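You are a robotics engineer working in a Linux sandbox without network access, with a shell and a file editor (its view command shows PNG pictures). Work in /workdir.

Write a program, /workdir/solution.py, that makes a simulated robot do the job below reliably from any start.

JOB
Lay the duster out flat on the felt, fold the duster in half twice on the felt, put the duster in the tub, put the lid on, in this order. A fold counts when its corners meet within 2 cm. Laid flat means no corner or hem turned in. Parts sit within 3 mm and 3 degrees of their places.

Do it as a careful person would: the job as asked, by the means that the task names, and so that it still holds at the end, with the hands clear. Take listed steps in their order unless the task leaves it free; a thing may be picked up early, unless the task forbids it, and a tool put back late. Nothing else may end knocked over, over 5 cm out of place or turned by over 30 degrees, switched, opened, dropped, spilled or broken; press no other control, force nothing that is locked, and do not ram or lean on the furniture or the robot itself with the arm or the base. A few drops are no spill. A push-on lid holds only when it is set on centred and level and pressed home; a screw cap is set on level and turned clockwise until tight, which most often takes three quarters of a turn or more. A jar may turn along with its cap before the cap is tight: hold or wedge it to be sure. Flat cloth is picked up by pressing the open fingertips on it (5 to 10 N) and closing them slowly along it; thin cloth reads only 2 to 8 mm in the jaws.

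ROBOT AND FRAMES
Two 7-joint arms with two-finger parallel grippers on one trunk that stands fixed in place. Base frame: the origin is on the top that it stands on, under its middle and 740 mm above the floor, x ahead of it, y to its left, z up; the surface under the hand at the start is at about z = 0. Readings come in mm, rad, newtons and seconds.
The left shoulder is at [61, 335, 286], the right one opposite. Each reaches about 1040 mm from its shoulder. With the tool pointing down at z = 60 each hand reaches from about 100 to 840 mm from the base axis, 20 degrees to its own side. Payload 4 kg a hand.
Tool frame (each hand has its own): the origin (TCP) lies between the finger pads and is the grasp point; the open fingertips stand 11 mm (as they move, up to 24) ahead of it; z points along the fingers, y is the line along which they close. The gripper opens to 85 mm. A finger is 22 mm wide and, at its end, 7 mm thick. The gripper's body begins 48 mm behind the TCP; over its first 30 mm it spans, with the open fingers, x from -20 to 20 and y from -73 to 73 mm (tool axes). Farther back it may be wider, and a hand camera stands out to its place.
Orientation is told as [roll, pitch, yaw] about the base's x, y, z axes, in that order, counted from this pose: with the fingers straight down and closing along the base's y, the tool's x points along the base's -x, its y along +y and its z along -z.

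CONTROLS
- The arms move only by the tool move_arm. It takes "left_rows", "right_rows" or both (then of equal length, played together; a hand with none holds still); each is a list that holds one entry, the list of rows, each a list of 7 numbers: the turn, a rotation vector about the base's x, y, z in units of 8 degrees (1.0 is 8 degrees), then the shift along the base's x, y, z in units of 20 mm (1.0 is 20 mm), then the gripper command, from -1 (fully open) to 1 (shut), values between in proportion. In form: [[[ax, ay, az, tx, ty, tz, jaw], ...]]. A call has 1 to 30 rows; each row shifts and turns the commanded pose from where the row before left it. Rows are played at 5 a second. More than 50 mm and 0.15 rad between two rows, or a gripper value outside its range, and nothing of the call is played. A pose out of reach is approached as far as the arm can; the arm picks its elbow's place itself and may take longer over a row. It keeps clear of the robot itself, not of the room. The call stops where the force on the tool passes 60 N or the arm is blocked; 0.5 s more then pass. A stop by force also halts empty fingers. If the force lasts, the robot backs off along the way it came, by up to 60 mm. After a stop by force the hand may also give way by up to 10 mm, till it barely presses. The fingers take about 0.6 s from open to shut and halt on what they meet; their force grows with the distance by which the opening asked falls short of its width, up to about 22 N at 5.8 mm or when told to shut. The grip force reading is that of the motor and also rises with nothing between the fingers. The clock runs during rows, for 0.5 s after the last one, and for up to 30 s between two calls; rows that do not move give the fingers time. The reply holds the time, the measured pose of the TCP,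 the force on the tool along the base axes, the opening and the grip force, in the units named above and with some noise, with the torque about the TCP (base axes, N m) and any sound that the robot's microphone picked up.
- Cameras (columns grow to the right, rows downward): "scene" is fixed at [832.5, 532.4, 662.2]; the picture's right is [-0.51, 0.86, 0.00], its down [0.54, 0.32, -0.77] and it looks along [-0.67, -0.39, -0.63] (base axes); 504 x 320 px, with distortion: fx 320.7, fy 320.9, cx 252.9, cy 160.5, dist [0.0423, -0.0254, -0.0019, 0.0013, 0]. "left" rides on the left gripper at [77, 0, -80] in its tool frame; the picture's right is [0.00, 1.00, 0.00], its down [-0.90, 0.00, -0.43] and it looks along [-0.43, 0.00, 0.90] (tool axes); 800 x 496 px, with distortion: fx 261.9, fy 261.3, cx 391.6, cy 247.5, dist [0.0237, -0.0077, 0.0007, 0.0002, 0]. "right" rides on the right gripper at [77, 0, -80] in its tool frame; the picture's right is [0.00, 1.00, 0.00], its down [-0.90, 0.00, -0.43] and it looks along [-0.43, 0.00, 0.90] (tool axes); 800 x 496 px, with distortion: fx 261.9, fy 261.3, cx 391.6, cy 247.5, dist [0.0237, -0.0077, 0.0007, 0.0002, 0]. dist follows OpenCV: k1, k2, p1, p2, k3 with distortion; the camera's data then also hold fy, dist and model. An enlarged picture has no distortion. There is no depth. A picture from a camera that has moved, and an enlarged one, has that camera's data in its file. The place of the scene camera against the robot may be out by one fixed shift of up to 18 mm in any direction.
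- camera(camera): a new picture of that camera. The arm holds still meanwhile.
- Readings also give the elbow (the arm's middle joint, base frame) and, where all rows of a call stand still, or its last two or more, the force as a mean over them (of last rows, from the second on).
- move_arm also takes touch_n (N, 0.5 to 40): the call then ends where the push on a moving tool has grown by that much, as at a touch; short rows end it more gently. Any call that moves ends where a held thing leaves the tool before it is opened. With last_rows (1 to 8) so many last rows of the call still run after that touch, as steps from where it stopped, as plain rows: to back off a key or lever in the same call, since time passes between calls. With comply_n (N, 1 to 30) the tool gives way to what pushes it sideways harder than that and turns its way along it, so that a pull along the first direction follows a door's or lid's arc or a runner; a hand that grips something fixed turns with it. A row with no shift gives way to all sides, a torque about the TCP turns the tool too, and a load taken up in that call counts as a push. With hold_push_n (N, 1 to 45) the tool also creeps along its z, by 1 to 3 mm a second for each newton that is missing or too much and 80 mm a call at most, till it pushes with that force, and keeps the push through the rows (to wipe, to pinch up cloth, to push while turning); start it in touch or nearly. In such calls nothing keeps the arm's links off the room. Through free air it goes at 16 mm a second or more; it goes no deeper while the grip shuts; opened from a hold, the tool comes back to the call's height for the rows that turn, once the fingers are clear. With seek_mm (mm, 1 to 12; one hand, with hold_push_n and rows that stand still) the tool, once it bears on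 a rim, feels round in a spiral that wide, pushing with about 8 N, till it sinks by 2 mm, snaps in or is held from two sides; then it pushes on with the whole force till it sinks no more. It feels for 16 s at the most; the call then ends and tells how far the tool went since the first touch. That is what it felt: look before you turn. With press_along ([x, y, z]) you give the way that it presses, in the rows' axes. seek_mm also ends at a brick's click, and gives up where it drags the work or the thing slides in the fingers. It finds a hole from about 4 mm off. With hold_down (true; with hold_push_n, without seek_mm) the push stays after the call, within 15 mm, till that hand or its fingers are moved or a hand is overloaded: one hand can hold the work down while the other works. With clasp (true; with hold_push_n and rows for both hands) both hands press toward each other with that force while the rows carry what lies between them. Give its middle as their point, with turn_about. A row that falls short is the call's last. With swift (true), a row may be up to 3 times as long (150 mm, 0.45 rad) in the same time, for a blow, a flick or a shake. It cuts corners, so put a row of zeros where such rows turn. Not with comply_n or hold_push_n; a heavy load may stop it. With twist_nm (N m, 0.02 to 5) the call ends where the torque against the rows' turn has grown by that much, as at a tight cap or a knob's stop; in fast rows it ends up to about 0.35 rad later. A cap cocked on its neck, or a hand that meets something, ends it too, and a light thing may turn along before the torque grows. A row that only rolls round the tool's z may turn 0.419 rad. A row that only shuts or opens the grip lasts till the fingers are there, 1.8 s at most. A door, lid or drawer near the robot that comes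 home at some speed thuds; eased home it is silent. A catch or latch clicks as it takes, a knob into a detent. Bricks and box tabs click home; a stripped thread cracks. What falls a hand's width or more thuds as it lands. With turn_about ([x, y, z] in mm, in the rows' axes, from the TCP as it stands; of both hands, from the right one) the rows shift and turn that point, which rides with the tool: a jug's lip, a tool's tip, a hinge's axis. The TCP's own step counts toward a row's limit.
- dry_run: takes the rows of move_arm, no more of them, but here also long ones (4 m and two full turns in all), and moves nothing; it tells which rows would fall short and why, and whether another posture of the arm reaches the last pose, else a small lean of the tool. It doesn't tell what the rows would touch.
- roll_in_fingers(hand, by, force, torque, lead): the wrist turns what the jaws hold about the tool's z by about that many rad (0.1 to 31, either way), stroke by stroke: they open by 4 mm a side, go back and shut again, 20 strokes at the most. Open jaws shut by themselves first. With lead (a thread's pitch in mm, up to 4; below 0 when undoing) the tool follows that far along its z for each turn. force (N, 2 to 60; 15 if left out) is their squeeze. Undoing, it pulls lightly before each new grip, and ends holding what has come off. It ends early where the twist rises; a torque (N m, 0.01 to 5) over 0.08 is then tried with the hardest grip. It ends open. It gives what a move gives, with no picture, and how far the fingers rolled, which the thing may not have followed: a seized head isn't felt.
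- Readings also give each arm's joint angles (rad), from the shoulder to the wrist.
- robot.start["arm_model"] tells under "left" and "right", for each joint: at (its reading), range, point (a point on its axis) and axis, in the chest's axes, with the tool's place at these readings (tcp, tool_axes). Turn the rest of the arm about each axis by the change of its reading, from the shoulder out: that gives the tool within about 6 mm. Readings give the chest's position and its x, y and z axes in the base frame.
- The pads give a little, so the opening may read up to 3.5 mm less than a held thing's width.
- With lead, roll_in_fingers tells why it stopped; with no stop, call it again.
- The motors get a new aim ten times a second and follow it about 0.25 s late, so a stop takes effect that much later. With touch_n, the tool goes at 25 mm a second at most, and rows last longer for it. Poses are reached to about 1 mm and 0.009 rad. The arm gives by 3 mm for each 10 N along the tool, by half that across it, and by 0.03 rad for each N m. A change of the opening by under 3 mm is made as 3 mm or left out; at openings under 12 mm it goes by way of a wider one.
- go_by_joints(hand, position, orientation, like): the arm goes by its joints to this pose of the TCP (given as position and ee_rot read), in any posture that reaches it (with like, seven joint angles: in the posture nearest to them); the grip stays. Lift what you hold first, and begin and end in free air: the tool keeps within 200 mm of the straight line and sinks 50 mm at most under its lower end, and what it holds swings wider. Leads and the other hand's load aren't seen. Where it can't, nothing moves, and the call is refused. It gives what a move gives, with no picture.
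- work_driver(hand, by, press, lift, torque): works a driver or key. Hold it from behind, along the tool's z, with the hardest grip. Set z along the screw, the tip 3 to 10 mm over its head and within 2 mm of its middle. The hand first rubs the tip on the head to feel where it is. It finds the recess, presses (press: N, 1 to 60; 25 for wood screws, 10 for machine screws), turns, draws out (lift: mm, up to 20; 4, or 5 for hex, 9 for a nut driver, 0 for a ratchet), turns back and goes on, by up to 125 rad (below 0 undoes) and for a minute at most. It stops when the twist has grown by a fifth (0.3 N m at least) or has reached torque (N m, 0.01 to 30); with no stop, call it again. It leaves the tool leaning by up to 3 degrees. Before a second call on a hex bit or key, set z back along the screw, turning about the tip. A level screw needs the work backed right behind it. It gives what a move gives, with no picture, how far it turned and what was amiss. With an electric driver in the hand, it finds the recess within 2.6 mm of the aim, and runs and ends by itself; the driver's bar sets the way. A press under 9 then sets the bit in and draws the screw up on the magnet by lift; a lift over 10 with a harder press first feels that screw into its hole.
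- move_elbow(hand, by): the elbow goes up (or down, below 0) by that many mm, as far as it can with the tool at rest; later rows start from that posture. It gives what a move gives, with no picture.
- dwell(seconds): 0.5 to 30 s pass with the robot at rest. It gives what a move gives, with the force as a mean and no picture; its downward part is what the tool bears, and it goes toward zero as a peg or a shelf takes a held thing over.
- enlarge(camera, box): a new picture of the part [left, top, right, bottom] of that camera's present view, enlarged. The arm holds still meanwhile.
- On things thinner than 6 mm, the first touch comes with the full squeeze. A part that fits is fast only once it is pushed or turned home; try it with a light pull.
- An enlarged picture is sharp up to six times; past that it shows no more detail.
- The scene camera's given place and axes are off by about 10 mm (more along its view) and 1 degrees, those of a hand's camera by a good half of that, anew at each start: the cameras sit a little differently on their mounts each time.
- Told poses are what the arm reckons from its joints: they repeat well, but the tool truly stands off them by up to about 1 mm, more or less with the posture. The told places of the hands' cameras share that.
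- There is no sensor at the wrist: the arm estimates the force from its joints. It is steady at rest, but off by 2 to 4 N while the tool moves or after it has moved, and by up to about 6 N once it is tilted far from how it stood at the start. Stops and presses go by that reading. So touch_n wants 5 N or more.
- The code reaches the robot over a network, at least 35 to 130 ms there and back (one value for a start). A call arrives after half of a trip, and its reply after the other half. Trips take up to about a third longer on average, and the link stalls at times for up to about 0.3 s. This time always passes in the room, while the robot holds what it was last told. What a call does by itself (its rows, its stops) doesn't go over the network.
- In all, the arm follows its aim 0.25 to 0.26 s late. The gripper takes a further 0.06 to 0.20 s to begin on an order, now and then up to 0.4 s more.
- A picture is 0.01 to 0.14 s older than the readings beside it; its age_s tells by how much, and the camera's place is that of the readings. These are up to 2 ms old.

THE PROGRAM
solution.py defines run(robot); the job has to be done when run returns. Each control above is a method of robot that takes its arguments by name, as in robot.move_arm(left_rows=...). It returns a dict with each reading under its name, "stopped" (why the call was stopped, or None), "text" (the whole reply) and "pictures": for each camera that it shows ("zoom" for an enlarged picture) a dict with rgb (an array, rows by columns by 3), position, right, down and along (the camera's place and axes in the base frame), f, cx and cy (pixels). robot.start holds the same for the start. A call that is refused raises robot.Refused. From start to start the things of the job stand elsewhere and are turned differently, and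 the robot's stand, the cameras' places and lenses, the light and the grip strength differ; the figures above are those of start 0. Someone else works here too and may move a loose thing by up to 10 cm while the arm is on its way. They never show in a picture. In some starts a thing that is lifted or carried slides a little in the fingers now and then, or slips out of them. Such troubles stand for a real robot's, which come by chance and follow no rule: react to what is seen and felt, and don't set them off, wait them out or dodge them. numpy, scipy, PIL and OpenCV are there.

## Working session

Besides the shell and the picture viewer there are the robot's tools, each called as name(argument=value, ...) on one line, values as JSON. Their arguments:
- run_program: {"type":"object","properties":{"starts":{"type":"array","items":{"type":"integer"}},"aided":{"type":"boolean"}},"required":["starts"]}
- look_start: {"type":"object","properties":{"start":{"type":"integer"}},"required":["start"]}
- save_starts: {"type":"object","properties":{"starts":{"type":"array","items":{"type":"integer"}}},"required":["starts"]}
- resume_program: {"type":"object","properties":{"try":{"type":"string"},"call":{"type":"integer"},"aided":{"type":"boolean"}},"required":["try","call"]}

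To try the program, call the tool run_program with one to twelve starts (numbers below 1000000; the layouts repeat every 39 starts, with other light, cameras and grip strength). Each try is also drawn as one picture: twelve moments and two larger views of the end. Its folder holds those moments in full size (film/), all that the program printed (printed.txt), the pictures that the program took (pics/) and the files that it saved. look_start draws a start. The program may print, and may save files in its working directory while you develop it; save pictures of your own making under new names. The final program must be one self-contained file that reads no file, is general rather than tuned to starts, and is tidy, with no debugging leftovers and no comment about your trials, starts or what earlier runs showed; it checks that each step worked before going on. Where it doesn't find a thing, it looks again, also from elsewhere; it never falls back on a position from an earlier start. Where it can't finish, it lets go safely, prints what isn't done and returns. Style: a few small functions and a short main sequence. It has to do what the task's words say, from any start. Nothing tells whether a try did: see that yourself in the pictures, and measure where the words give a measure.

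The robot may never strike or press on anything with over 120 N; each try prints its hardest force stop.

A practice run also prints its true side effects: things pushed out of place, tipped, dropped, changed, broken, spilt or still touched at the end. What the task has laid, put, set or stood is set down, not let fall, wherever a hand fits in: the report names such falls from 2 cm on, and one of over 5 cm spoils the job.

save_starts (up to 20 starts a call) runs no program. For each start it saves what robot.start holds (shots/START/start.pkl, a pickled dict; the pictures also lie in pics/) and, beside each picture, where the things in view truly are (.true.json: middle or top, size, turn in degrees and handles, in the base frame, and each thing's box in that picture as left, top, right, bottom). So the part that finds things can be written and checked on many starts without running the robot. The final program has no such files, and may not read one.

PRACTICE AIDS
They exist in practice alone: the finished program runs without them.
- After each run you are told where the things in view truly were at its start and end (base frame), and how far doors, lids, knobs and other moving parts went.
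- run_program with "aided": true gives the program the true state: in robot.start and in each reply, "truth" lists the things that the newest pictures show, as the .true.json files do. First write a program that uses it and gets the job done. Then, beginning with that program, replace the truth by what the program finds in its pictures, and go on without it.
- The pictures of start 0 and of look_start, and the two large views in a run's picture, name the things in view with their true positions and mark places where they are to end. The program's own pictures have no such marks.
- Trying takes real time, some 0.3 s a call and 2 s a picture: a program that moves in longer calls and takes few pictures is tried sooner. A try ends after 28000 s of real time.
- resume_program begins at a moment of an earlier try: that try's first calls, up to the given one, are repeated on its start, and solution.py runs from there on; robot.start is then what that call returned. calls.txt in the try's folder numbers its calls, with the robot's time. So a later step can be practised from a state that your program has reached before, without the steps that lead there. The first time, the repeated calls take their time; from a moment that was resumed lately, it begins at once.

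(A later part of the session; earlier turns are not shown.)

```bash
cd /workdir; ls; ls src dev; wc -l src/*; cat dev/build.sh
```

```text
dev
pics
runs
shots
solution.py
src
src_080
start0
view
dev:
__pycache__
both.py
build.sh
col.py
common.py
crn.py
crn2.py
e1.py
e10.py
e11.py
e12.py
e13.py
e14.py
e15.py
e16.py
e16f.py
e17.py
e17f.py
e18.py
e19.py
e2.py
e20.py
e20f.py
e3.py
e4.py
e5.py
e6.py
e7.py
e8.py
e9.py
enh.py
h11.py
held.py
hq.py
k.py
last.sh
lg.sh
lib.py
mast.py
mock.py
mont.py
multi.py
plan.py
r1.py
r2.py
r3.py
rec.py
rect.py
res.sh
resume.py
sheet.py
t1.py
t2.py
t3.py
t3_.py
t4.py
t4_.py
t5_.py
tk.py
v.sh
x.py
x1.py
x2.py
x3.py
x4.py
x5.py
x6.py
x7.py
y1.py
y2.py
y3.py
y4.py
y5.py
z1.py

src:
a_head.py
b_vision.py
c_motion.py
d_bench.py
e_cloth.py
f_fold.py
f_tub.py
z_dev.py
   65 src/a_head.py
  202 src/b_vision.py
  201 src/c_motion.py
  215 src/d_bench.py
  385 src/e_cloth.py
  161 src/f_fold.py
  243 src/f_tub.py
  132 src/z_dev.py
 1604 total
#!/bin/bash
cd /workdir/src; cat a_head.py b_vision.py c_motion.py d_bench.py $(ls e_*.py f_*.py 2>/dev/null) z_dev.py $1 > /workdir/solution.py; python -c "exec(open('/workdir/solution.py').read())"
```

```bash
cd /workdir; cat src/a_head.py src/b_vision.py
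```

```text
"""Spread the duster on the felt, fold it twice, put it in the tub and put the lid on.

Places and directions on the table are complex numbers (x + iy, mm, base frame); angles are in rad.
"""
from collections import namedtuple
from contextlib import suppress
from itertools import permutations, product

import cv2
import numpy as np
from scipy.ndimage import gaussian_filter1d, maximum_filter1d
from scipy.optimize import least_squares
from scipy.spatial.transform import Rotation

Square = namedtuple('Square', 'at axis side')
Kind = namedtuple('Kind', 'name side top edge_colour')  # edge_colour: RGB mix that rises on leaving it
Pose = namedtuple('Pose', 'at z yaw lean')  # of the shut fingertips; lean points the way they slant
Grip = namedtuple('Grip', 'at inward')  # middle between the open fingers; the line they close along
Corner = namedtuple('Corner', 'at inward angle blunt index')
Lay = namedtuple('Lay', 'length run behind spots')  # what hangs; how far it is drawn; hands to its middle; (cost, middle, way)s
Move = namedtuple('Move', 'grips ahead lay')  # ahead points from the cloth to the side that it is held by

FELT = Kind('felt', 420, 0, (1, 0, -1))
TUB = Kind('tub', 190, 50, (0, 0, -1))
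FULL_TUB = TUB._replace(name='tub with the duster')
LID = Kind('lid', 192, 10, (2, -2, 0))
SEATED_LID = LID._replace(top=53)
DUSTER_SIDE = 297
FELT_TO_WALL = 540
PATIENCE = 2400  # seconds for the work on the duster
QUARTERS = 1j ** np.arange(4)

HANDS = ('left', 'right')
OTHER = {'left': 'right', 'right': 'left'}
SHOULDER = {'left': 61 + 335j, 'right': 61 - 335j}
SHOULDER_Z, UPPER_ARM, FOREARM, WRIST_TO_TIP, TCP_TO_TIP, OPEN = 286, 421, 314, 333, 24, 85
MAST = -12 + 0j


class Hitch(Exception):
    """A step went wrong in a way that another try may mend."""


def unit(v):
    return v / abs(v)


def along(v, direction):
    return (v * np.conj(direction)).real


def xyz(at, z):
    return np.stack(np.broadcast_arrays(np.real(at), np.imag(at), z), -1).astype(float)


def grid(centre, half, step, axis=1):
    line = np.arange(-half, half + step / 2, step)
    return centre + axis * (line[None, :] + 1j * line[:, None])


def outside(square, points):
    """How far the points lie outside the square; below zero inside it."""
    local = (points - square.at) / square.axis
    return np.maximum(abs(local.real), abs(local.imag)) - square.side / 2


# ---------------------------------------------------------------- pictures

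class View:
    """A picture with its camera's geometry; `mount` corrects the camera's told place and axes."""

    def __init__(self, picture, mount=np.zeros(6)):
        self.picture, self.mount = picture, mount
        self.rgb = np.asarray(picture['rgb'], np.float32)
        self.red, self.blue, self.light = tones(self.rgb)
        self.wood = (abs(self.red) < 0.08) & (abs(self.blue) < 0.1) & (self.light > -0.35)
        self.warm = (self.red > -0.13) & (self.red < 0.15) & (self.light > -1.6)

    def frame(self, mount):
        told = np.array([self.picture[k] for k in ('right', 'down', 'along')], float)
        axes = Rotation.from_rotvec(mount[3:] / 1000).as_matrix() @ told
        return np.array(self.picture['position']) + mount[:3] @ told, axes

    def rays(self, points, z):
        place, axes = self.frame(self.mount)
        return (xyz(points, z) - place) @ axes.T

    def landing(self, rays, z, mount):
        place, axes = self.frame(mount)
        ways = rays @ axes
        hits = place + ways * ((z - place[2]) / ways[:, 2])[:, None]
        return hits[:, 0] + 1j * hits[:, 1]

    def read(self, image, points, z):
        """The image's values at these points of the level plane z; zero where they are not in view."""
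        lens, rays = self.picture, self.rays(points, z)
        x, y = (rays[..., i] / np.maximum(rays[..., 2], 1) for i in (0, 1))
        k1, k2, p1, p2 = lens.get('dist', np.zeros(5))[:4]
        r2 = x * x + y * y
        radial = 1 + k1 * r2 + k2 * r2 * r2
        u = lens['cx'] + lens['f'] * (x * radial + 2 * p1 * x * y + p2 * (r2 + 2 * x * x))
        v = lens['cy'] + lens.get('fy', lens['f']) * (y * radial + 2 * p2 * x * y + p1 * (r2 + 2 * y * y))
        u[r2 > 3.5] = -9
        return cv2.remap(np.float32(image), np.float32(u), np.float32(v), cv2.INTER_LINEAR)

    def shows(self, kind):
        """Which pixels have that thing's colour."""
        if kind.name == 'lid':
            return self.red < -0.35
        grey = (abs(self.red + 0.19) < 0.08) & (abs(self.blue - 0.36) < 0.14)
        if kind is FELT:
            return grey & (abs(self.light + 0.5) < 0.4)
        return grey & (self.light > 0) | (kind is FULL_TUB) & self.warm & (self.blue < -0.16)


def tones(rgb):
    """Log redness, blueness and lightness of each pixel, counted from those of the wooden top."""
    log = np.log(cv2.GaussianBlur(rgb, (0, 0), 0.7) + 4)
    tone = np.dstack([log[..., 0] - log[..., 1], log[..., 2] - log[..., 1], log[..., 1]])
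    sample, wood = tone[::4, ::4].reshape(-1, 3), np.array([0.19, -0.37, 5.1])
    for spread in (0.15, 0.1, 0.07):
        like = sample[(abs(sample - wood) < [spread, spread, 0.4]).all(1)]
        if len(like) > 100:
            wood = np.median(like, 0)
    return np.moveaxis(tone - wood.astype(np.float32), -1, 0)


def search(views, kind, around, radius):
    """The square of that kind that fits the views best, to some mm, or None."""
    step = 6
    points = grid(around, radius + kind.side * 0.7, step)
    votes = sum(view.read(view.shows(kind) - (1.0 * view.wood if kind is FELT else 0.5 * ~view.shows(kind)), points, kind.top)
                for view in views)
    size, box = len(points), round(kind.side / step) | 1
    middle, found = (size - 1) / 2, []
    for degrees in range(0, 90, 2):
        turned = cv2.warpAffine(votes, cv2.getRotationMatrix2D((middle, middle), degrees, 1), (size, size))
        inner, outer = (cv2.boxFilter(turned, -1, (n, n), normalize=False, borderType=cv2.BORDER_CONSTANT)
                        for n in (box, box + 8))
        _, score, _, (col, row) = cv2.minMaxLoc(2 * inner - outer)
        axis = np.exp(1j * np.radians(degrees))
        found.append((score, Square(around + axis * step * complex(col - middle, row - middle), axis, kind.side)))
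    score, square = max(found, key=lambda entry: entry[0])
    return square if score > 0.3 * box * box else None


def edge_rays(view, kind, square, span):
    """Camera rays to the colour edges near the square's sides, and the side that each belongs to."""
    offsets = np.arange(-span - 2, span + 2.1, 0.5)
    sides = np.repeat(QUARTERS, 40)
    feet = square.side * (0.5 + 1j * np.tile(np.linspace(-0.46, 0.46, 40), 4))
    points = square.at + square.axis * sides[:, None] * (feet[:, None] + offsets)
    profile = view.read(view.rgb @ np.float32(kind.edge_colour), points, kind.top)
    in_view = view.read(view.light > -1.2, points, kind.top)[:, :len(offsets) // 2 + 4].min(1) > 0.9
    slope = gaussian_filter1d(profile, 1.5, axis=1, order=1)
    rows, peak = np.arange(len(feet)), slope[:, 3:-3].argmax(1) + 3
    before, top, after = (slope[rows, peak + k] for k in (-1, 0, 1))
    shift = 0.5 * np.clip((before - after) / np.minimum(2 * (before - 2 * top + after), -1e-6), -1, 1)
    good = in_view & (top > 3)
    return view.rays(points[rows, peak] + square.axis * sides * shift, kind.top)[good], sides[good]


def refine(views, kind, square, calibrate=False):
    """Fits the square to its edges: with its apparent size, or else with the camera's mount. None if unseen."""
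    for span in (16, 7, 3):
        edges = [edge_rays(view, kind, square, span) for view in views]

        def misses(x):
            mount = x[3:] if calibrate else views[0].mount
            side = kind.side if calibrate else x[3]
            gaps = [along(view.landing(rays, kind.top, mount) - complex(*x[:2]), sides * np.exp(1j * x[2])) - side / 2
                    for view, (rays, sides) in zip(views, edges)]
            softened = np.arcsinh(np.concatenate(gaps) * 9 / span) * span / 9
            return np.r_[softened, x[3:] / 8 if calibrate else (side - kind.side) / 20]

        start = [square.at.real, square.at.imag, np.angle(square.axis), *(views[0].mount if calibrate else [square.side])]
        fit = least_squares(misses, start, x_scale='jac')
        square = Square(complex(*fit.x[:2]), np.exp(1j * fit.x[2]), kind.side if calibrate else fit.x[3])
        for view in views if calibrate else ():
            view.mount = fit.x[3:]
    return square if (abs(fit.fun) < 0.6).sum() > 50 * len(views) else None


def locate(view, kind, around, radius):
    """The square of that kind near that place, as exactly as the view shows it, or None."""
    rough = search([view], kind, around, radius)
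    return rough and (refine([view], kind, rough) or rough)


def strayed(view, kind, square):
    """Whether the view shows much of that thing beside the place where it should be."""
    points = grid(square.at, kind.side / 2 + 100, 5, square.axis)
    seen = view.read(view.shows(kind), points, 0) * view.read(view.shows(kind), points, kind.top)
    return seen[outside(square, points) > 12].sum() * 5 ** 2 > 1000


def duster_ring(views, around, radius, step, felt, tub):
    """The duster's outline on the table as points 2 mm apart, anticlockwise, or None."""
    points = grid(around, radius, step)
    limit = np.where(outside(felt, points) < -3 * step, 0.03, -0.16)
    mask = np.zeros(points.shape, bool)
    for view in views:
        mask |= (view.read(view.blue, points, 2) < limit) & (view.read(view.warm, points, 2) > 0.5)
    if tub:
        mask &= outside(tub, points) > 0
    mask = cv2.morphologyEx(np.uint8(mask), cv2.MORPH_OPEN, np.ones((2, 2) if step > 3 else (3, 3)))
    contours = cv2.findContours(mask, cv2.RETR_EXTERNAL, cv2.CHAIN_APPROX_NONE)[0]
    contour = max(contours, key=cv2.contourArea, default=None)
    if contour is None or cv2.contourArea(contour) * step ** 2 < 3000:
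        return None
    ring = gaussian_filter1d(points[contour[:, 0, 1], contour[:, 0, 0]], 1, mode='wrap')
    ring = ring if area(ring) > 0 else ring[::-1]
    way = np.cumsum(abs(ring - np.roll(ring, 1)))
    return np.interp(np.arange(0, way[-1], 2), way, ring, period=way[-1])


def area(ring):
    return (np.conj(ring) * np.roll(ring, -1)).imag.sum() / 2


def corners_of(ring):
    """The outline's jutting corners in their order; blunt is how much of the tip is missing."""
    turn = np.angle((np.roll(ring, -12) - ring) / (ring - np.roll(ring, 12)))
    corners = []
    for index in np.flatnonzero((turn > 0.5) & (turn == maximum_filter1d(turn, 19, mode='wrap'))):
        near = np.roll(ring, -index)
        before, after = near[-13:-5].mean(), near[6:14].mean()
        back, forth = unit(near[-23:-15].mean() - before), unit(near[16:24].mean() - after)
        angle = np.angle(back / forth) % (2 * np.pi)
        if 0.2 < angle < 2.7:
            inward = unit(back + forth)
            tip = min(near[np.arange(-8, 9)], key=lambda point: along(point, inward))
            corners.append(Corner(tip, inward, angle, along(tip - crossing(before, back, after, forth), inward), index))
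    return corners


def sides_of(ring, corners):
    """(corner, next corner, how far the outline between them strays from straight) all round."""
    for a, b in zip(corners, corners[1:] + corners[:1]):
        if a is not b:
            points = np.roll(ring, -a.index)[:(b.index - a.index) % len(ring)]
            yield a, b, abs(along(points - a.at, 1j * unit(b.at - a.at))).max()


def quad_of(ring):
    """Where the lines along the four sides of a roughly oblong outline meet, anticlockwise, a longest side first."""
    box = cv2.boxPoints(cv2.minAreaRect(np.float32(np.c_[ring.real, ring.imag]))) @ [1, 1j]
    ends = sorted(np.argmin(abs(ring - corner)) for corner in box)
    lines = []
    for first, last in zip(ends, ends[1:] + [ends[0] + len(ring)]):
        stretch = np.take(ring, np.linspace(first, last + 1, 40).astype(int), mode='wrap')
        lines.append((stretch[5:20].mean(), stretch[20:35].mean() - stretch[5:20].mean()))
    quad = np.array([crossing(*lines[k - 1], *lines[k]) for k in range(4)])
    return np.roll(quad, -np.argmax(abs(np.roll(quad, -1) - quad)))


def crossing(point, way, other_point, other_way):
    return point + way * along(other_point - point, 1j * other_way) / (along(way, 1j * other_way) or 1e-9)


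def still_there(view, ring, near, slack):
    """Whether the duster's outline near that place is still where the ring has it."""
    outward = -1j * unit(np.roll(ring, -3) - np.roll(ring, 3))
    points = (ring + outward * np.array([[-slack], [slack]]))[:, abs(ring - near) < 80]
    inner, outer = view.read(view.blue < -0.16, points, 2) > 0.5
    clear = view.read(view.light > -1, points, 2).min(0) > 0.9
    return ((~inner | outer) & clear).sum() <= 0.4 * clear.sum() + 2
```

```bash
cd /workdir; cat src/c_motion.py
```

```text
# ---------------------------------------------------------------- arms

# Balls (x, y, height over the fingertips, radius) that cover a hand with its camera.
HAND_BALLS = np.array([(0, y * side, z, r) for y, z, r in ((20, 12, 10), (32, 50, 18), (44, 85, 20)) for side in (1, -1)]
                      + [(0, 0, z, 42) for z in (115, 165, 220, 275, 333)]
                      + [(-77, 0, 112, 24), (-60, 20, 195, 30), (-60, -20, 195, 30)], float)
MAST_BALLS = np.array([(-10, 0, 30, 46), (35, 0, 90, 26), (-20, 0, 90, 30), (-70, 0, 90, 26), (-110, 0, 90, 26)]
                      + [(-15 - 0.27 * z, 0, 100 + z, 20) for z in range(30, 700, 45)], float)
BASE_BALLS = np.array([(60, y, z, 48) for y in (330, -330) for z in range(30, 320, 55)], float)
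JOINT_7_SENSE = {'left': -1, 'right': 1}
ANY_LEAN = [0j] + [size * np.exp(1j * way) for size in np.arange(0.15, 0.95, 0.15) for way in np.arange(12) * np.pi / 6]
SIDE_LEAN = 0.12 * np.array([0, 1, -1, 2, -2, 3, -3, 4, -4, 5, -5])
OUT = 14  # the cost from which a pose or a plan is not tried


def tilt(lean):
    return Rotation.from_rotvec([lean.imag, -lean.real, 0])


def attitude(pose):
    return tilt(complex(pose.lean)) * Rotation.from_rotvec([0, 0, pose.yaw])


def backed_off(pose, distance):
    x, y, z = attitude(pose).apply([0, 0, distance])
    return pose._replace(at=pose.at + complex(x, y), z=pose.z + z)


def raised(poses, by):
    return {hand: pose._replace(z=pose.z + by) for hand, pose in poses.items()}


def between(a, b, share):
    return Pose(*(p + (q - p) * share for p, q in zip(a, b)))


def distance(a, b):
    return np.hypot(abs(b.at - a.at), b.z - a.z)


def bearing(hand, at):
    return np.angle(at - SHOULDER[hand])


def wound(hand, at, yaw):
    """The same yaw, wound so that it lies in the last joint's range."""
    return bearing(hand, at) - (bearing(hand, at) - yaw) % (2 * np.pi)


def arm_balls(hand, pose):
    """Balls that cover the hand and the arm with its elbow up, and how far the posture nears the arm's limits."""
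    turn = attitude(pose).as_matrix()
    tip, shoulder = xyz(pose.at, pose.z), xyz(SHOULDER[hand], SHOULDER_Z)
    wrist = tip + turn[:, 2] * WRIST_TO_TIP
    out, span = complex(*(wrist - shoulder)[:2]), np.linalg.norm(wrist - shoulder)
    rise = np.arctan2(wrist[2] - SHOULDER_Z, abs(out)) + np.arccos(
        np.clip((span ** 2 + UPPER_ARM ** 2 - FOREARM ** 2) / (2 * span * UPPER_ARM), -1, 1))
    elbow = shoulder + UPPER_ARM * xyz(unit(out) * np.cos(rise), np.sin(rise))
    bend = np.arccos((elbow - wrist) @ turn[:, 2] / np.linalg.norm(elbow - wrist))
    excess = [(span - 700) / 10, (300 - span) / 15, (bend - 1.85) / 0.06, (-UPPER_ARM * np.cos(rise) - 40) / 25,
              (abs(pose.yaw - np.angle(out) + np.pi) - 2.2) / 0.2, (abs(np.angle(out)) - 2.4) / 0.2]
    links = np.vstack([np.linspace(wrist, elbow, 6)[1:], np.linspace(elbow, shoulder, 7)[1:-1]])
    hand_part = np.c_[tip + HAND_BALLS[:, :3] @ turn.T, HAND_BALLS[:, 3]]
    return np.vstack([hand_part, np.c_[links, np.full(len(links), 46)]]), excess


def gap(a, b):
    return (np.linalg.norm(a[:, None, :3] - b[None, :, :3], axis=2) - a[:, None, 3] - b[None, :, 3]).min()


def crowding(poses):
    """The cost of the two arms being near each other or crossed."""
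    if len(poses) < 2:
        return 0
    balls = [arm_balls(hand, pose)[0] for hand, pose in poses.items()]
    for arm in balls:
        arm[len(HAND_BALLS):, 3] += 20
    ways = {hand: pose.at - SHOULDER[hand] for hand, pose in poses.items()}
    crossed = all(along(SHOULDER[OTHER[hand]] - SHOULDER[hand], 1j * way) * along(poses[OTHER[hand]].at - SHOULDER[hand], 1j * way) < 0
                  for hand, way in ways.items())
    return max(0, (25 - gap(*balls)) / 9) ** 2 + 8 * crossed


class Arms:
    """Moves the hands along paths: lists of {hand: Pose}."""

    def __init__(self, robot):
        self.robot, self.state = robot, robot.start
        self.jaws = {hand: OPEN for hand in HANDS}

    def pose(self, hand):
        turn = Rotation.from_euler('xyz', self.state[hand + '_ee_rot'])
        down = turn.apply([0, 0, -1])
        x, y, z = self.state[hand + '_position'] + TCP_TO_TIP * down
        lean = complex(*down[:2]) / np.sinc(np.arccos(np.clip(-down[2], -1, 1)) / np.pi)
        yaw = (tilt(lean).inv() * turn).as_rotvec()[2]
        near = bearing(hand, complex(x, y)) - np.pi + JOINT_7_SENSE[hand] * self.state[hand + '_joint angles'][6]
        return Pose(complex(x, y), z, near + np.angle(np.exp(1j * (yaw - near))), lean)

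    def poses(self, hands=HANDS):
        return {hand: self.pose(hand) for hand in hands}

    def holds(self, hand):
        return self.jaws[hand] == 0 and self.state[hand + '_gripper_force'] > 3 and self.state[hand + '_opening'] > 0.7

    def rows(self, path, step, turn):
        now, rows = self.poses({hand for stop in path for hand in stop}), {}
        for stop in path:
            goals = {**now, **stop}
            count = max(max(distance(a, b) / step, (abs(b.yaw - a.yaw) + abs(b.lean - a.lean)) / turn)
                        for a, b in zip(now.values(), goals.values()))
            for hand in now:
                poses = [between(now[hand], goals[hand], share) for share in np.linspace(0, 1, int(count) + 2)]
                places = np.array([xyz(*backed_off(pose, TCP_TO_TIP)[:2]) for pose in poses])
                turns = [(attitude(b) * attitude(a).inv()).as_rotvec(degrees=True) for a, b in zip(poses, poses[1:])]
                rows.setdefault(hand, []).extend(
                    np.r_[t / 8, shift / 20, 1 - 2 * self.jaws[hand] / OPEN].tolist() for t, shift in zip(turns, np.diff(places, axis=0)))
            now = goals
        return rows

    def can_follow(self, path):
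        for coarse in (1, 2, 4, 8):
            rows = self.rows(path, 120 * coarse, 0.5 * coarse)
            if max(map(len, rows.values())) <= 30:
                break
        try:
            reply = self.robot.dry_run(**{hand + '_rows': [some] for hand, some in rows.items()})
        except self.robot.Refused:
            return False
        return not any('fall short' in key for key in reply)

    def play(self, rows, **options):
        """Plays the rows; tells why they were stopped, if they were."""
        for first in range(0, max(map(len, rows.values())), 30):
            self.state = self.robot.move_arm(**{hand + '_rows': [some[first:first + 30]] for hand, some in rows.items()}, **options)
            if self.state['stopped']:
                return self.state['stopped']

    def follow(self, path, step=40):
        """Follows the path to its end; cloth that only settles in the fingers does not end it."""
        holders = [hand for hand in HANDS if self.holds(hand)]
        stopped = self.play(self.rows(path, step, 0.14))
        if not all(map(self.holds, holders)):
            raise Hitch('the duster slipped out of the fingers')
        if stopped and holders and 'left the tool' in stopped:
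            hand = holders[0]
            now, stops = self.pose(hand), [stop[hand] for stop in path if hand in stop]
            detours = [distance(a, now) + distance(now, b) - distance(a, b) for a, b in zip(stops, stops[1:])] + [10]
            return self.follow(path[(np.argmin(detours) + 1) % len(detours):], step)
        for hand, goal in path[-1].items():
            pose = self.pose(hand)
            if stopped or abs(pose.at - goal.at) > 8 or abs(pose.z - goal.z) > 15 or abs(pose.yaw - goal.yaw) > 0.1:
                raise Hitch(f'the {hand} hand did not get there: {stopped}')

    def feel(self, path, step, force):
        """Follows the path until a hand feels this force; tells whether it did."""
        return bool(self.play(self.rows(path, step, 0.14), touch_n=force))

    def set_jaws(self, hands, opening):
        self.jaws.update({hand: opening for hand in hands})
        self.play({hand: [[0] * 6 + [1 - 2 * opening / OPEN]] * 2 for hand in hands})

    def rub(self, shifts, opening, force, settle):
        """Presses the fingertips down and slowly sets the jaws, while each hand shifts as given."""
        change = max(abs(self.jaws[hand] - opening) for hand in shifts)
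        rows, count = {}, int(change // 4.5) + 1 if change else 8
        for hand, shift in shifts.items():
            widths = np.r_[[self.jaws[hand]] * settle, np.linspace(self.jaws[hand], opening, count + 1)[1:], [opening] * 2]
            steps = np.r_[[0] * settle, [shift / count] * count, 0, 0] + 0.12 * (-1) ** np.arange(len(widths))
            rows[hand] = [[0, 0, 0, s.real / 20, s.imag / 20, 0, 1 - 2 * w / OPEN] for s, w in zip(steps + 0j, widths)]
            self.jaws[hand] = opening
        self.play(rows, hold_push_n=force)

    def right_elbows(self, hands):
        for hand in hands:
            wrist = backed_off(self.pose(hand), WRIST_TO_TIP).at
            elbow = complex(*self.state[hand + '_elbow'][:2])
            if abs(along(elbow - SHOULDER[hand], 1j * unit(wrist - SHOULDER[hand]))) > 90:
                try:
                    self.state = self.robot.move_elbow(hand=hand, by=150)
                except self.robot.Refused:
                    pass


def air_way(hand, start, goal, height, swing):
    """Up to the height, across (in a swing round the shoulder, or straight) and down."""
    a, b = (pose._replace(z=max(pose.z, height)) for pose in (start, goal))
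    way = [between(a, b, share) for share in np.linspace(0, 1, 4)]
    if swing:
        arc = np.exp(np.linspace(np.log(a.at - SHOULDER[hand]), np.log(b.at - SHOULDER[hand]), 4))
        way = [pose._replace(at=SHOULDER[hand] + at) for pose, at in zip(way, arc)]
    return way + [goal]


def air_paths(now, goals):
    """Paths through the air, the plainest first: the hands together, then one after the other."""
    for orders in ([None], list(permutations(goals)) * (len(goals) > 1)):
        for height, order, swings in product((130, 300), orders, product((False, True), repeat=len(goals))):
            legs = {hand: air_way(hand, now[hand], goals[hand], height, swing) for hand, swing in zip(goals, swings)}
            yield [{hand: pose} for hand in order for pose in legs[hand]] if order else [dict(zip(legs, stop)) for stop in zip(*legs.values())]
```

```bash
cd /workdir; cat src/d_bench.py
```

```text
# ---------------------------------------------------------------- the workplace

class Bench:
    """What is known of the table and the things on it, and the hands that work there."""

    def __init__(self, robot):
        self.robot, self.arms = robot, Arms(robot)
        self.random = np.random.default_rng(0)
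        self.mounts, self.creeps, self.last_held = {}, {}, []
        self.felt = self.tub = self.lid = self.wall = self.duster = self.middle = self.view = self.drape = self.hem = None

    def has_time(self):
        self.arms.state = self.robot.dwell(seconds=0.5)
        return self.arms.state['t'] < PATIENCE

    def strain(self, hand, pose):
        """The cost of a pose, from the arm's limits and from nearness to things; 0 is easy."""
        balls, excess = arm_balls(hand, pose)
        at, z, radius = balls[:, 0] + 1j * balls[:, 1], balls[:, 2], balls[:, 3]
        gaps = [gap(balls, MAST_BALLS) - 10, gap(balls[:len(HAND_BALLS)], BASE_BALLS) - 10, (z - radius)[4:].min(),
                FELT_TO_WALL - 50 - (along(at - self.felt.at, self.wall) + radius).max()]
        for thing, top in ((self.tub, TUB.top), (self.lid, LID.top)):
            if thing and outside(thing, pose.at) > -55:
                gaps.append((np.hypot(np.maximum(outside(thing, at), 0), np.maximum(z - top, 0)) - radius).min() - 14)
        return sum(max(0, e) ** 2 for e in excess + [(12 - g) / 5 for g in gaps])

    def stance(self, hand, pose, leans=ANY_LEAN, back=0):
        """(cost, pose) for the easiest of these leans, added to the pose's own and then backed off along the tool."""
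        best = np.inf, pose
        for lean in leans:
            if abs(lean) ** 2 * 6 >= best[0]:
                break
            leant = backed_off(pose._replace(lean=pose.lean + lean), back)
            best = min(best, (abs(lean) ** 2 * 6 + self.strain(hand, leant), leant), key=cost_of)
        return best

    def trouble(self, path):
        """The worst strain and crowding on the way along the path."""
        now, worst = self.arms.poses(), 0
        for stop in path:
            goal = {**now, **stop}
            for share in (0.34, 0.67, 1) if goal != now else ():
                poses = {hand: between(now[hand], goal[hand], share) for hand in HANDS}
                worst = max(worst, crowding(poses) + sum(self.strain(hand, poses[hand]) for hand in stop))
            now = goal
        return worst

    def travel(self, goals):
        """Takes the hands through the air to these poses, by a way that is clear of the room and the robot."""
        now, found = self.arms.poses(), []
        if max(self.strain(hand, goal) for hand, goal in goals.items()) > 2 * OUT:
            raise Hitch('there is no room for the arm')
        bound = max(crowding({**now, **ends}) + sum(self.strain(hand, ends[hand]) for hand in goals) for ends in (now, goals))
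        for path in air_paths(now, goals):
            cost = self.trouble(path) - bound
            if cost > 1:
                found.append((cost, path))
            elif self.arms.can_follow(path):
                break
        else:
            path = next((path for cost, path in sorted(found, key=cost_of)[:5] if cost < OUT and self.arms.can_follow(path)), None)
            if not path:
                raise Hitch('no clear way for the ' + ' and '.join(goals) + ' arm')
        self.arms.follow(path)
        self.arms.right_elbows(goals)

    def resting(self, hand, busy):
        """A pose for this hand that is out of the way of the other one's poses."""
        now, taken = self.arms.pose(hand), np.vstack([arm_balls(OTHER[hand], pose)[0] for pose in busy])

        def cost(pose):
            strain = max(self.strain(hand, stop) for stop in air_way(hand, now, pose, 130, True)[1:])
            apart = gap(arm_balls(hand, pose)[0], taken)
            return strain + abs(pose.at - now.at) / 300 - min(abs(pose.at - busy[0].at), 450) / 60 - min(apart, 150) / 15
        places = SHOULDER[hand] + 380 * np.exp(1j * np.radians(np.arange(-105, 106, 15)))
        return min([Pose(at, 230, bearing(hand, at) - np.pi, 0j) for at in places] + [now] * int(now.z > 150), key=cost)

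    def go(self, goals, then=()):
        """Takes hands to their goals, and an idle hand out of the way of these and of the path that follows."""
        for idle in set(HANDS) - set(goals):
            rest = self.resting(idle, [stop[OTHER[idle]] for stop in (goals, *then)])
            if rest != self.arms.pose(idle):
                goals = {**goals, idle: rest}
        try:
            self.travel(goals)
        except Hitch:
            for hand in HANDS:
                self.travel({hand: self.resting(hand, [self.arms.pose(OTHER[hand])] + [goals.get(OTHER[hand])] * (OTHER[hand] in goals))})
            self.travel(goals)

    def outlooks(self, at, back, hands=HANDS, axis=None):
        """(cost, hand, pose) for looking down on a place, the best first."""
        found = []
        for hand, way in product(hands, (axis or self.felt.axis) * QUARTERS):
            yaw = wound(hand, at, np.angle(way))
            cost, pose = self.stance(hand, Pose(at + way * (300 - back) / 3.5, 0, yaw, 0j), back=back)
            x, y, _ = attitude(pose).apply([-77, 0, 104])
            cost += (abs(pose.at + complex(x, y) - at) / 80) ** 2 + abs(yaw - self.arms.pose(hand).yaw) / 4
            found.append((cost + abs(at - SHOULDER[hand]) / 500 + (hand not in self.mounts), hand, pose))
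        return sorted(found, key=cost_of)

    def picture(self, camera, close=False):
        if close:
            picture = self.robot.enlarge(camera=camera, box=[140, 0, 660, 322])['pictures']['zoom']
        else:
            picture = self.robot.camera(camera=camera)['pictures'][camera]
        return View(picture, self.mounts.get(camera, np.zeros(6)))

    def view_from(self, outlooks, close=True):
        """A picture from the first of these outlooks that a hand gets to."""
        for _, hand, pose in outlooks[:4]:
            self.arms.jaws[hand] = OPEN
            try:
                self.go({hand: pose})
            except Hitch:
                continue
            self.view = self.picture(hand, close)
            return self.view
        raise Hitch('no hand gets to look there')

    def all_views(self):
        return [self.picture(camera) for camera in ('scene',) + HANDS]

    def calibrate(self, hand):
        """Finds the felt exactly, and how the hand's camera sits on its mount, from views of the felt's edges."""
        views, outlooks = [], self.outlooks(self.felt.at, 380, [hand])
        ordered = sorted(outlooks[:3], key=lambda outlook: outlook[2].yaw)
        if abs(ordered[0][2].yaw - self.arms.pose(hand).yaw) > abs(ordered[-1][2].yaw - self.arms.pose(hand).yaw):
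            ordered.reverse()
        for outlook in ordered:
            try:
                views.append(self.view_from([outlook], close=False))
            except Hitch:
                continue
        felt = len(views) > 1 and search(views, FELT, self.felt.at, 120)
        felt = felt and refine(views, FELT, felt, calibrate=True)
        if not felt:
            raise Hitch('the felt is not seen from above')
        self.felt, self.mounts[hand] = felt, views[0].mount
        return views

    def look_down(self, at, back, axis=None):
        """A close view of the place from above, by a calibrated camera."""
        hand = self.outlooks(at, back, axis=axis)[0][1]
        if hand not in self.mounts:
            self.calibrate(hand)
        return self.view_from(self.outlooks(at, back, [hand], axis))

    def measure(self, kind, guess):
        """The tub's or the lid's exact place, looked for near the guess and then all over the table."""
        for _ in range(4):
            if guess:
                view = self.look_down(guess.at, 235 + kind.top, guess.axis)
                seen = search([view], kind, guess.at, 130)
                exact = seen and abs(seen.at - guess.at) < 30 and refine([view], kind, seen)
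                if exact and abs(exact.side - kind.side) < 9:
                    return exact
            guess = guess and seen or search(self.all_views(), kind, self.felt.at, 550)
        raise Hitch(f'the {kind.name} is not to be seen')

    def keep_track(self, view):
        """Measures the tub or the lid anew if the view shows it away from its place."""
        for name, kind in (('tub', TUB), ('lid', LID)):
            if strayed(view, kind, getattr(self, name)):
                with suppress(Hitch):
                    setattr(self, name, self.measure(kind, getattr(self, name)))
                    plan_lays(self)

    def outline(self):
        """The duster's outline from above; it is looked for where it was last and then all over the table."""
        for _ in range(5):
            ring = duster_ring([self.look_down(self.duster, 300)], self.duster, 330, 1.2, self.felt, self.tub)
            if ring is not None and abs(ring.mean() - self.duster) < 70:
                self.duster = ring.mean()
                self.keep_track(self.view)
                return ring
            if ring is None:
                ring = duster_ring(self.all_views(), self.felt.at, 650, 4, self.felt, self.tub)
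            self.duster = self.felt.at + 300 * self.random.normal(size=2) @ [1, 1j] if ring is None else ring.mean()
        raise Hitch('the duster is not to be seen')


def cost_of(entry):
    return entry[0]


def survey(bench):
    """Looks for the things, and where one is missed, again with the cameras higher up and turned."""
    for turn in (0.6, -0.6, 1.2, 0):
        try:
            return find_things(bench)
        except Hitch:
            bench.arms.play(bench.arms.rows([{hand: pose._replace(z=330, yaw=bearing(hand, pose.at) - np.pi + turn)
                                              for hand, pose in bench.arms.poses().items()}], 40, 0.14))
    find_things(bench)


def find_things(bench):
    """Finds the felt, the wall, the tub, the lid and the duster."""
    views = bench.all_views()
    felt = bench.felt = search(views, FELT, 300, 700)
    if not felt:
        raise Hitch('the felt is not to be seen')
    tub, lid = search(views, TUB, felt.at, 450), search(views, LID, felt.at, 550)
    # The felt lies at the table's front edge, so nothing stands beyond that side; the wall is opposite.
    standing = np.array([MAST, *SHOULDER.values()] + [thing.at for thing in (tub, lid) if thing]) - felt.at
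    bench.wall = -min(felt.axis * QUARTERS, key=lambda way: along(standing, way).max())
    views += bench.calibrate(bench.outlooks((tub or felt).at, 285)[0][1])
    bench.tub = bench.measure(TUB, tub)
    bench.lid = bench.measure(LID, search(views, LID, felt.at, 550))
    ring = duster_ring(views, felt.at, 650, 4, bench.felt, bench.tub)
    bench.duster = felt.at if ring is None else ring.mean()
    plan_lays(bench)
```

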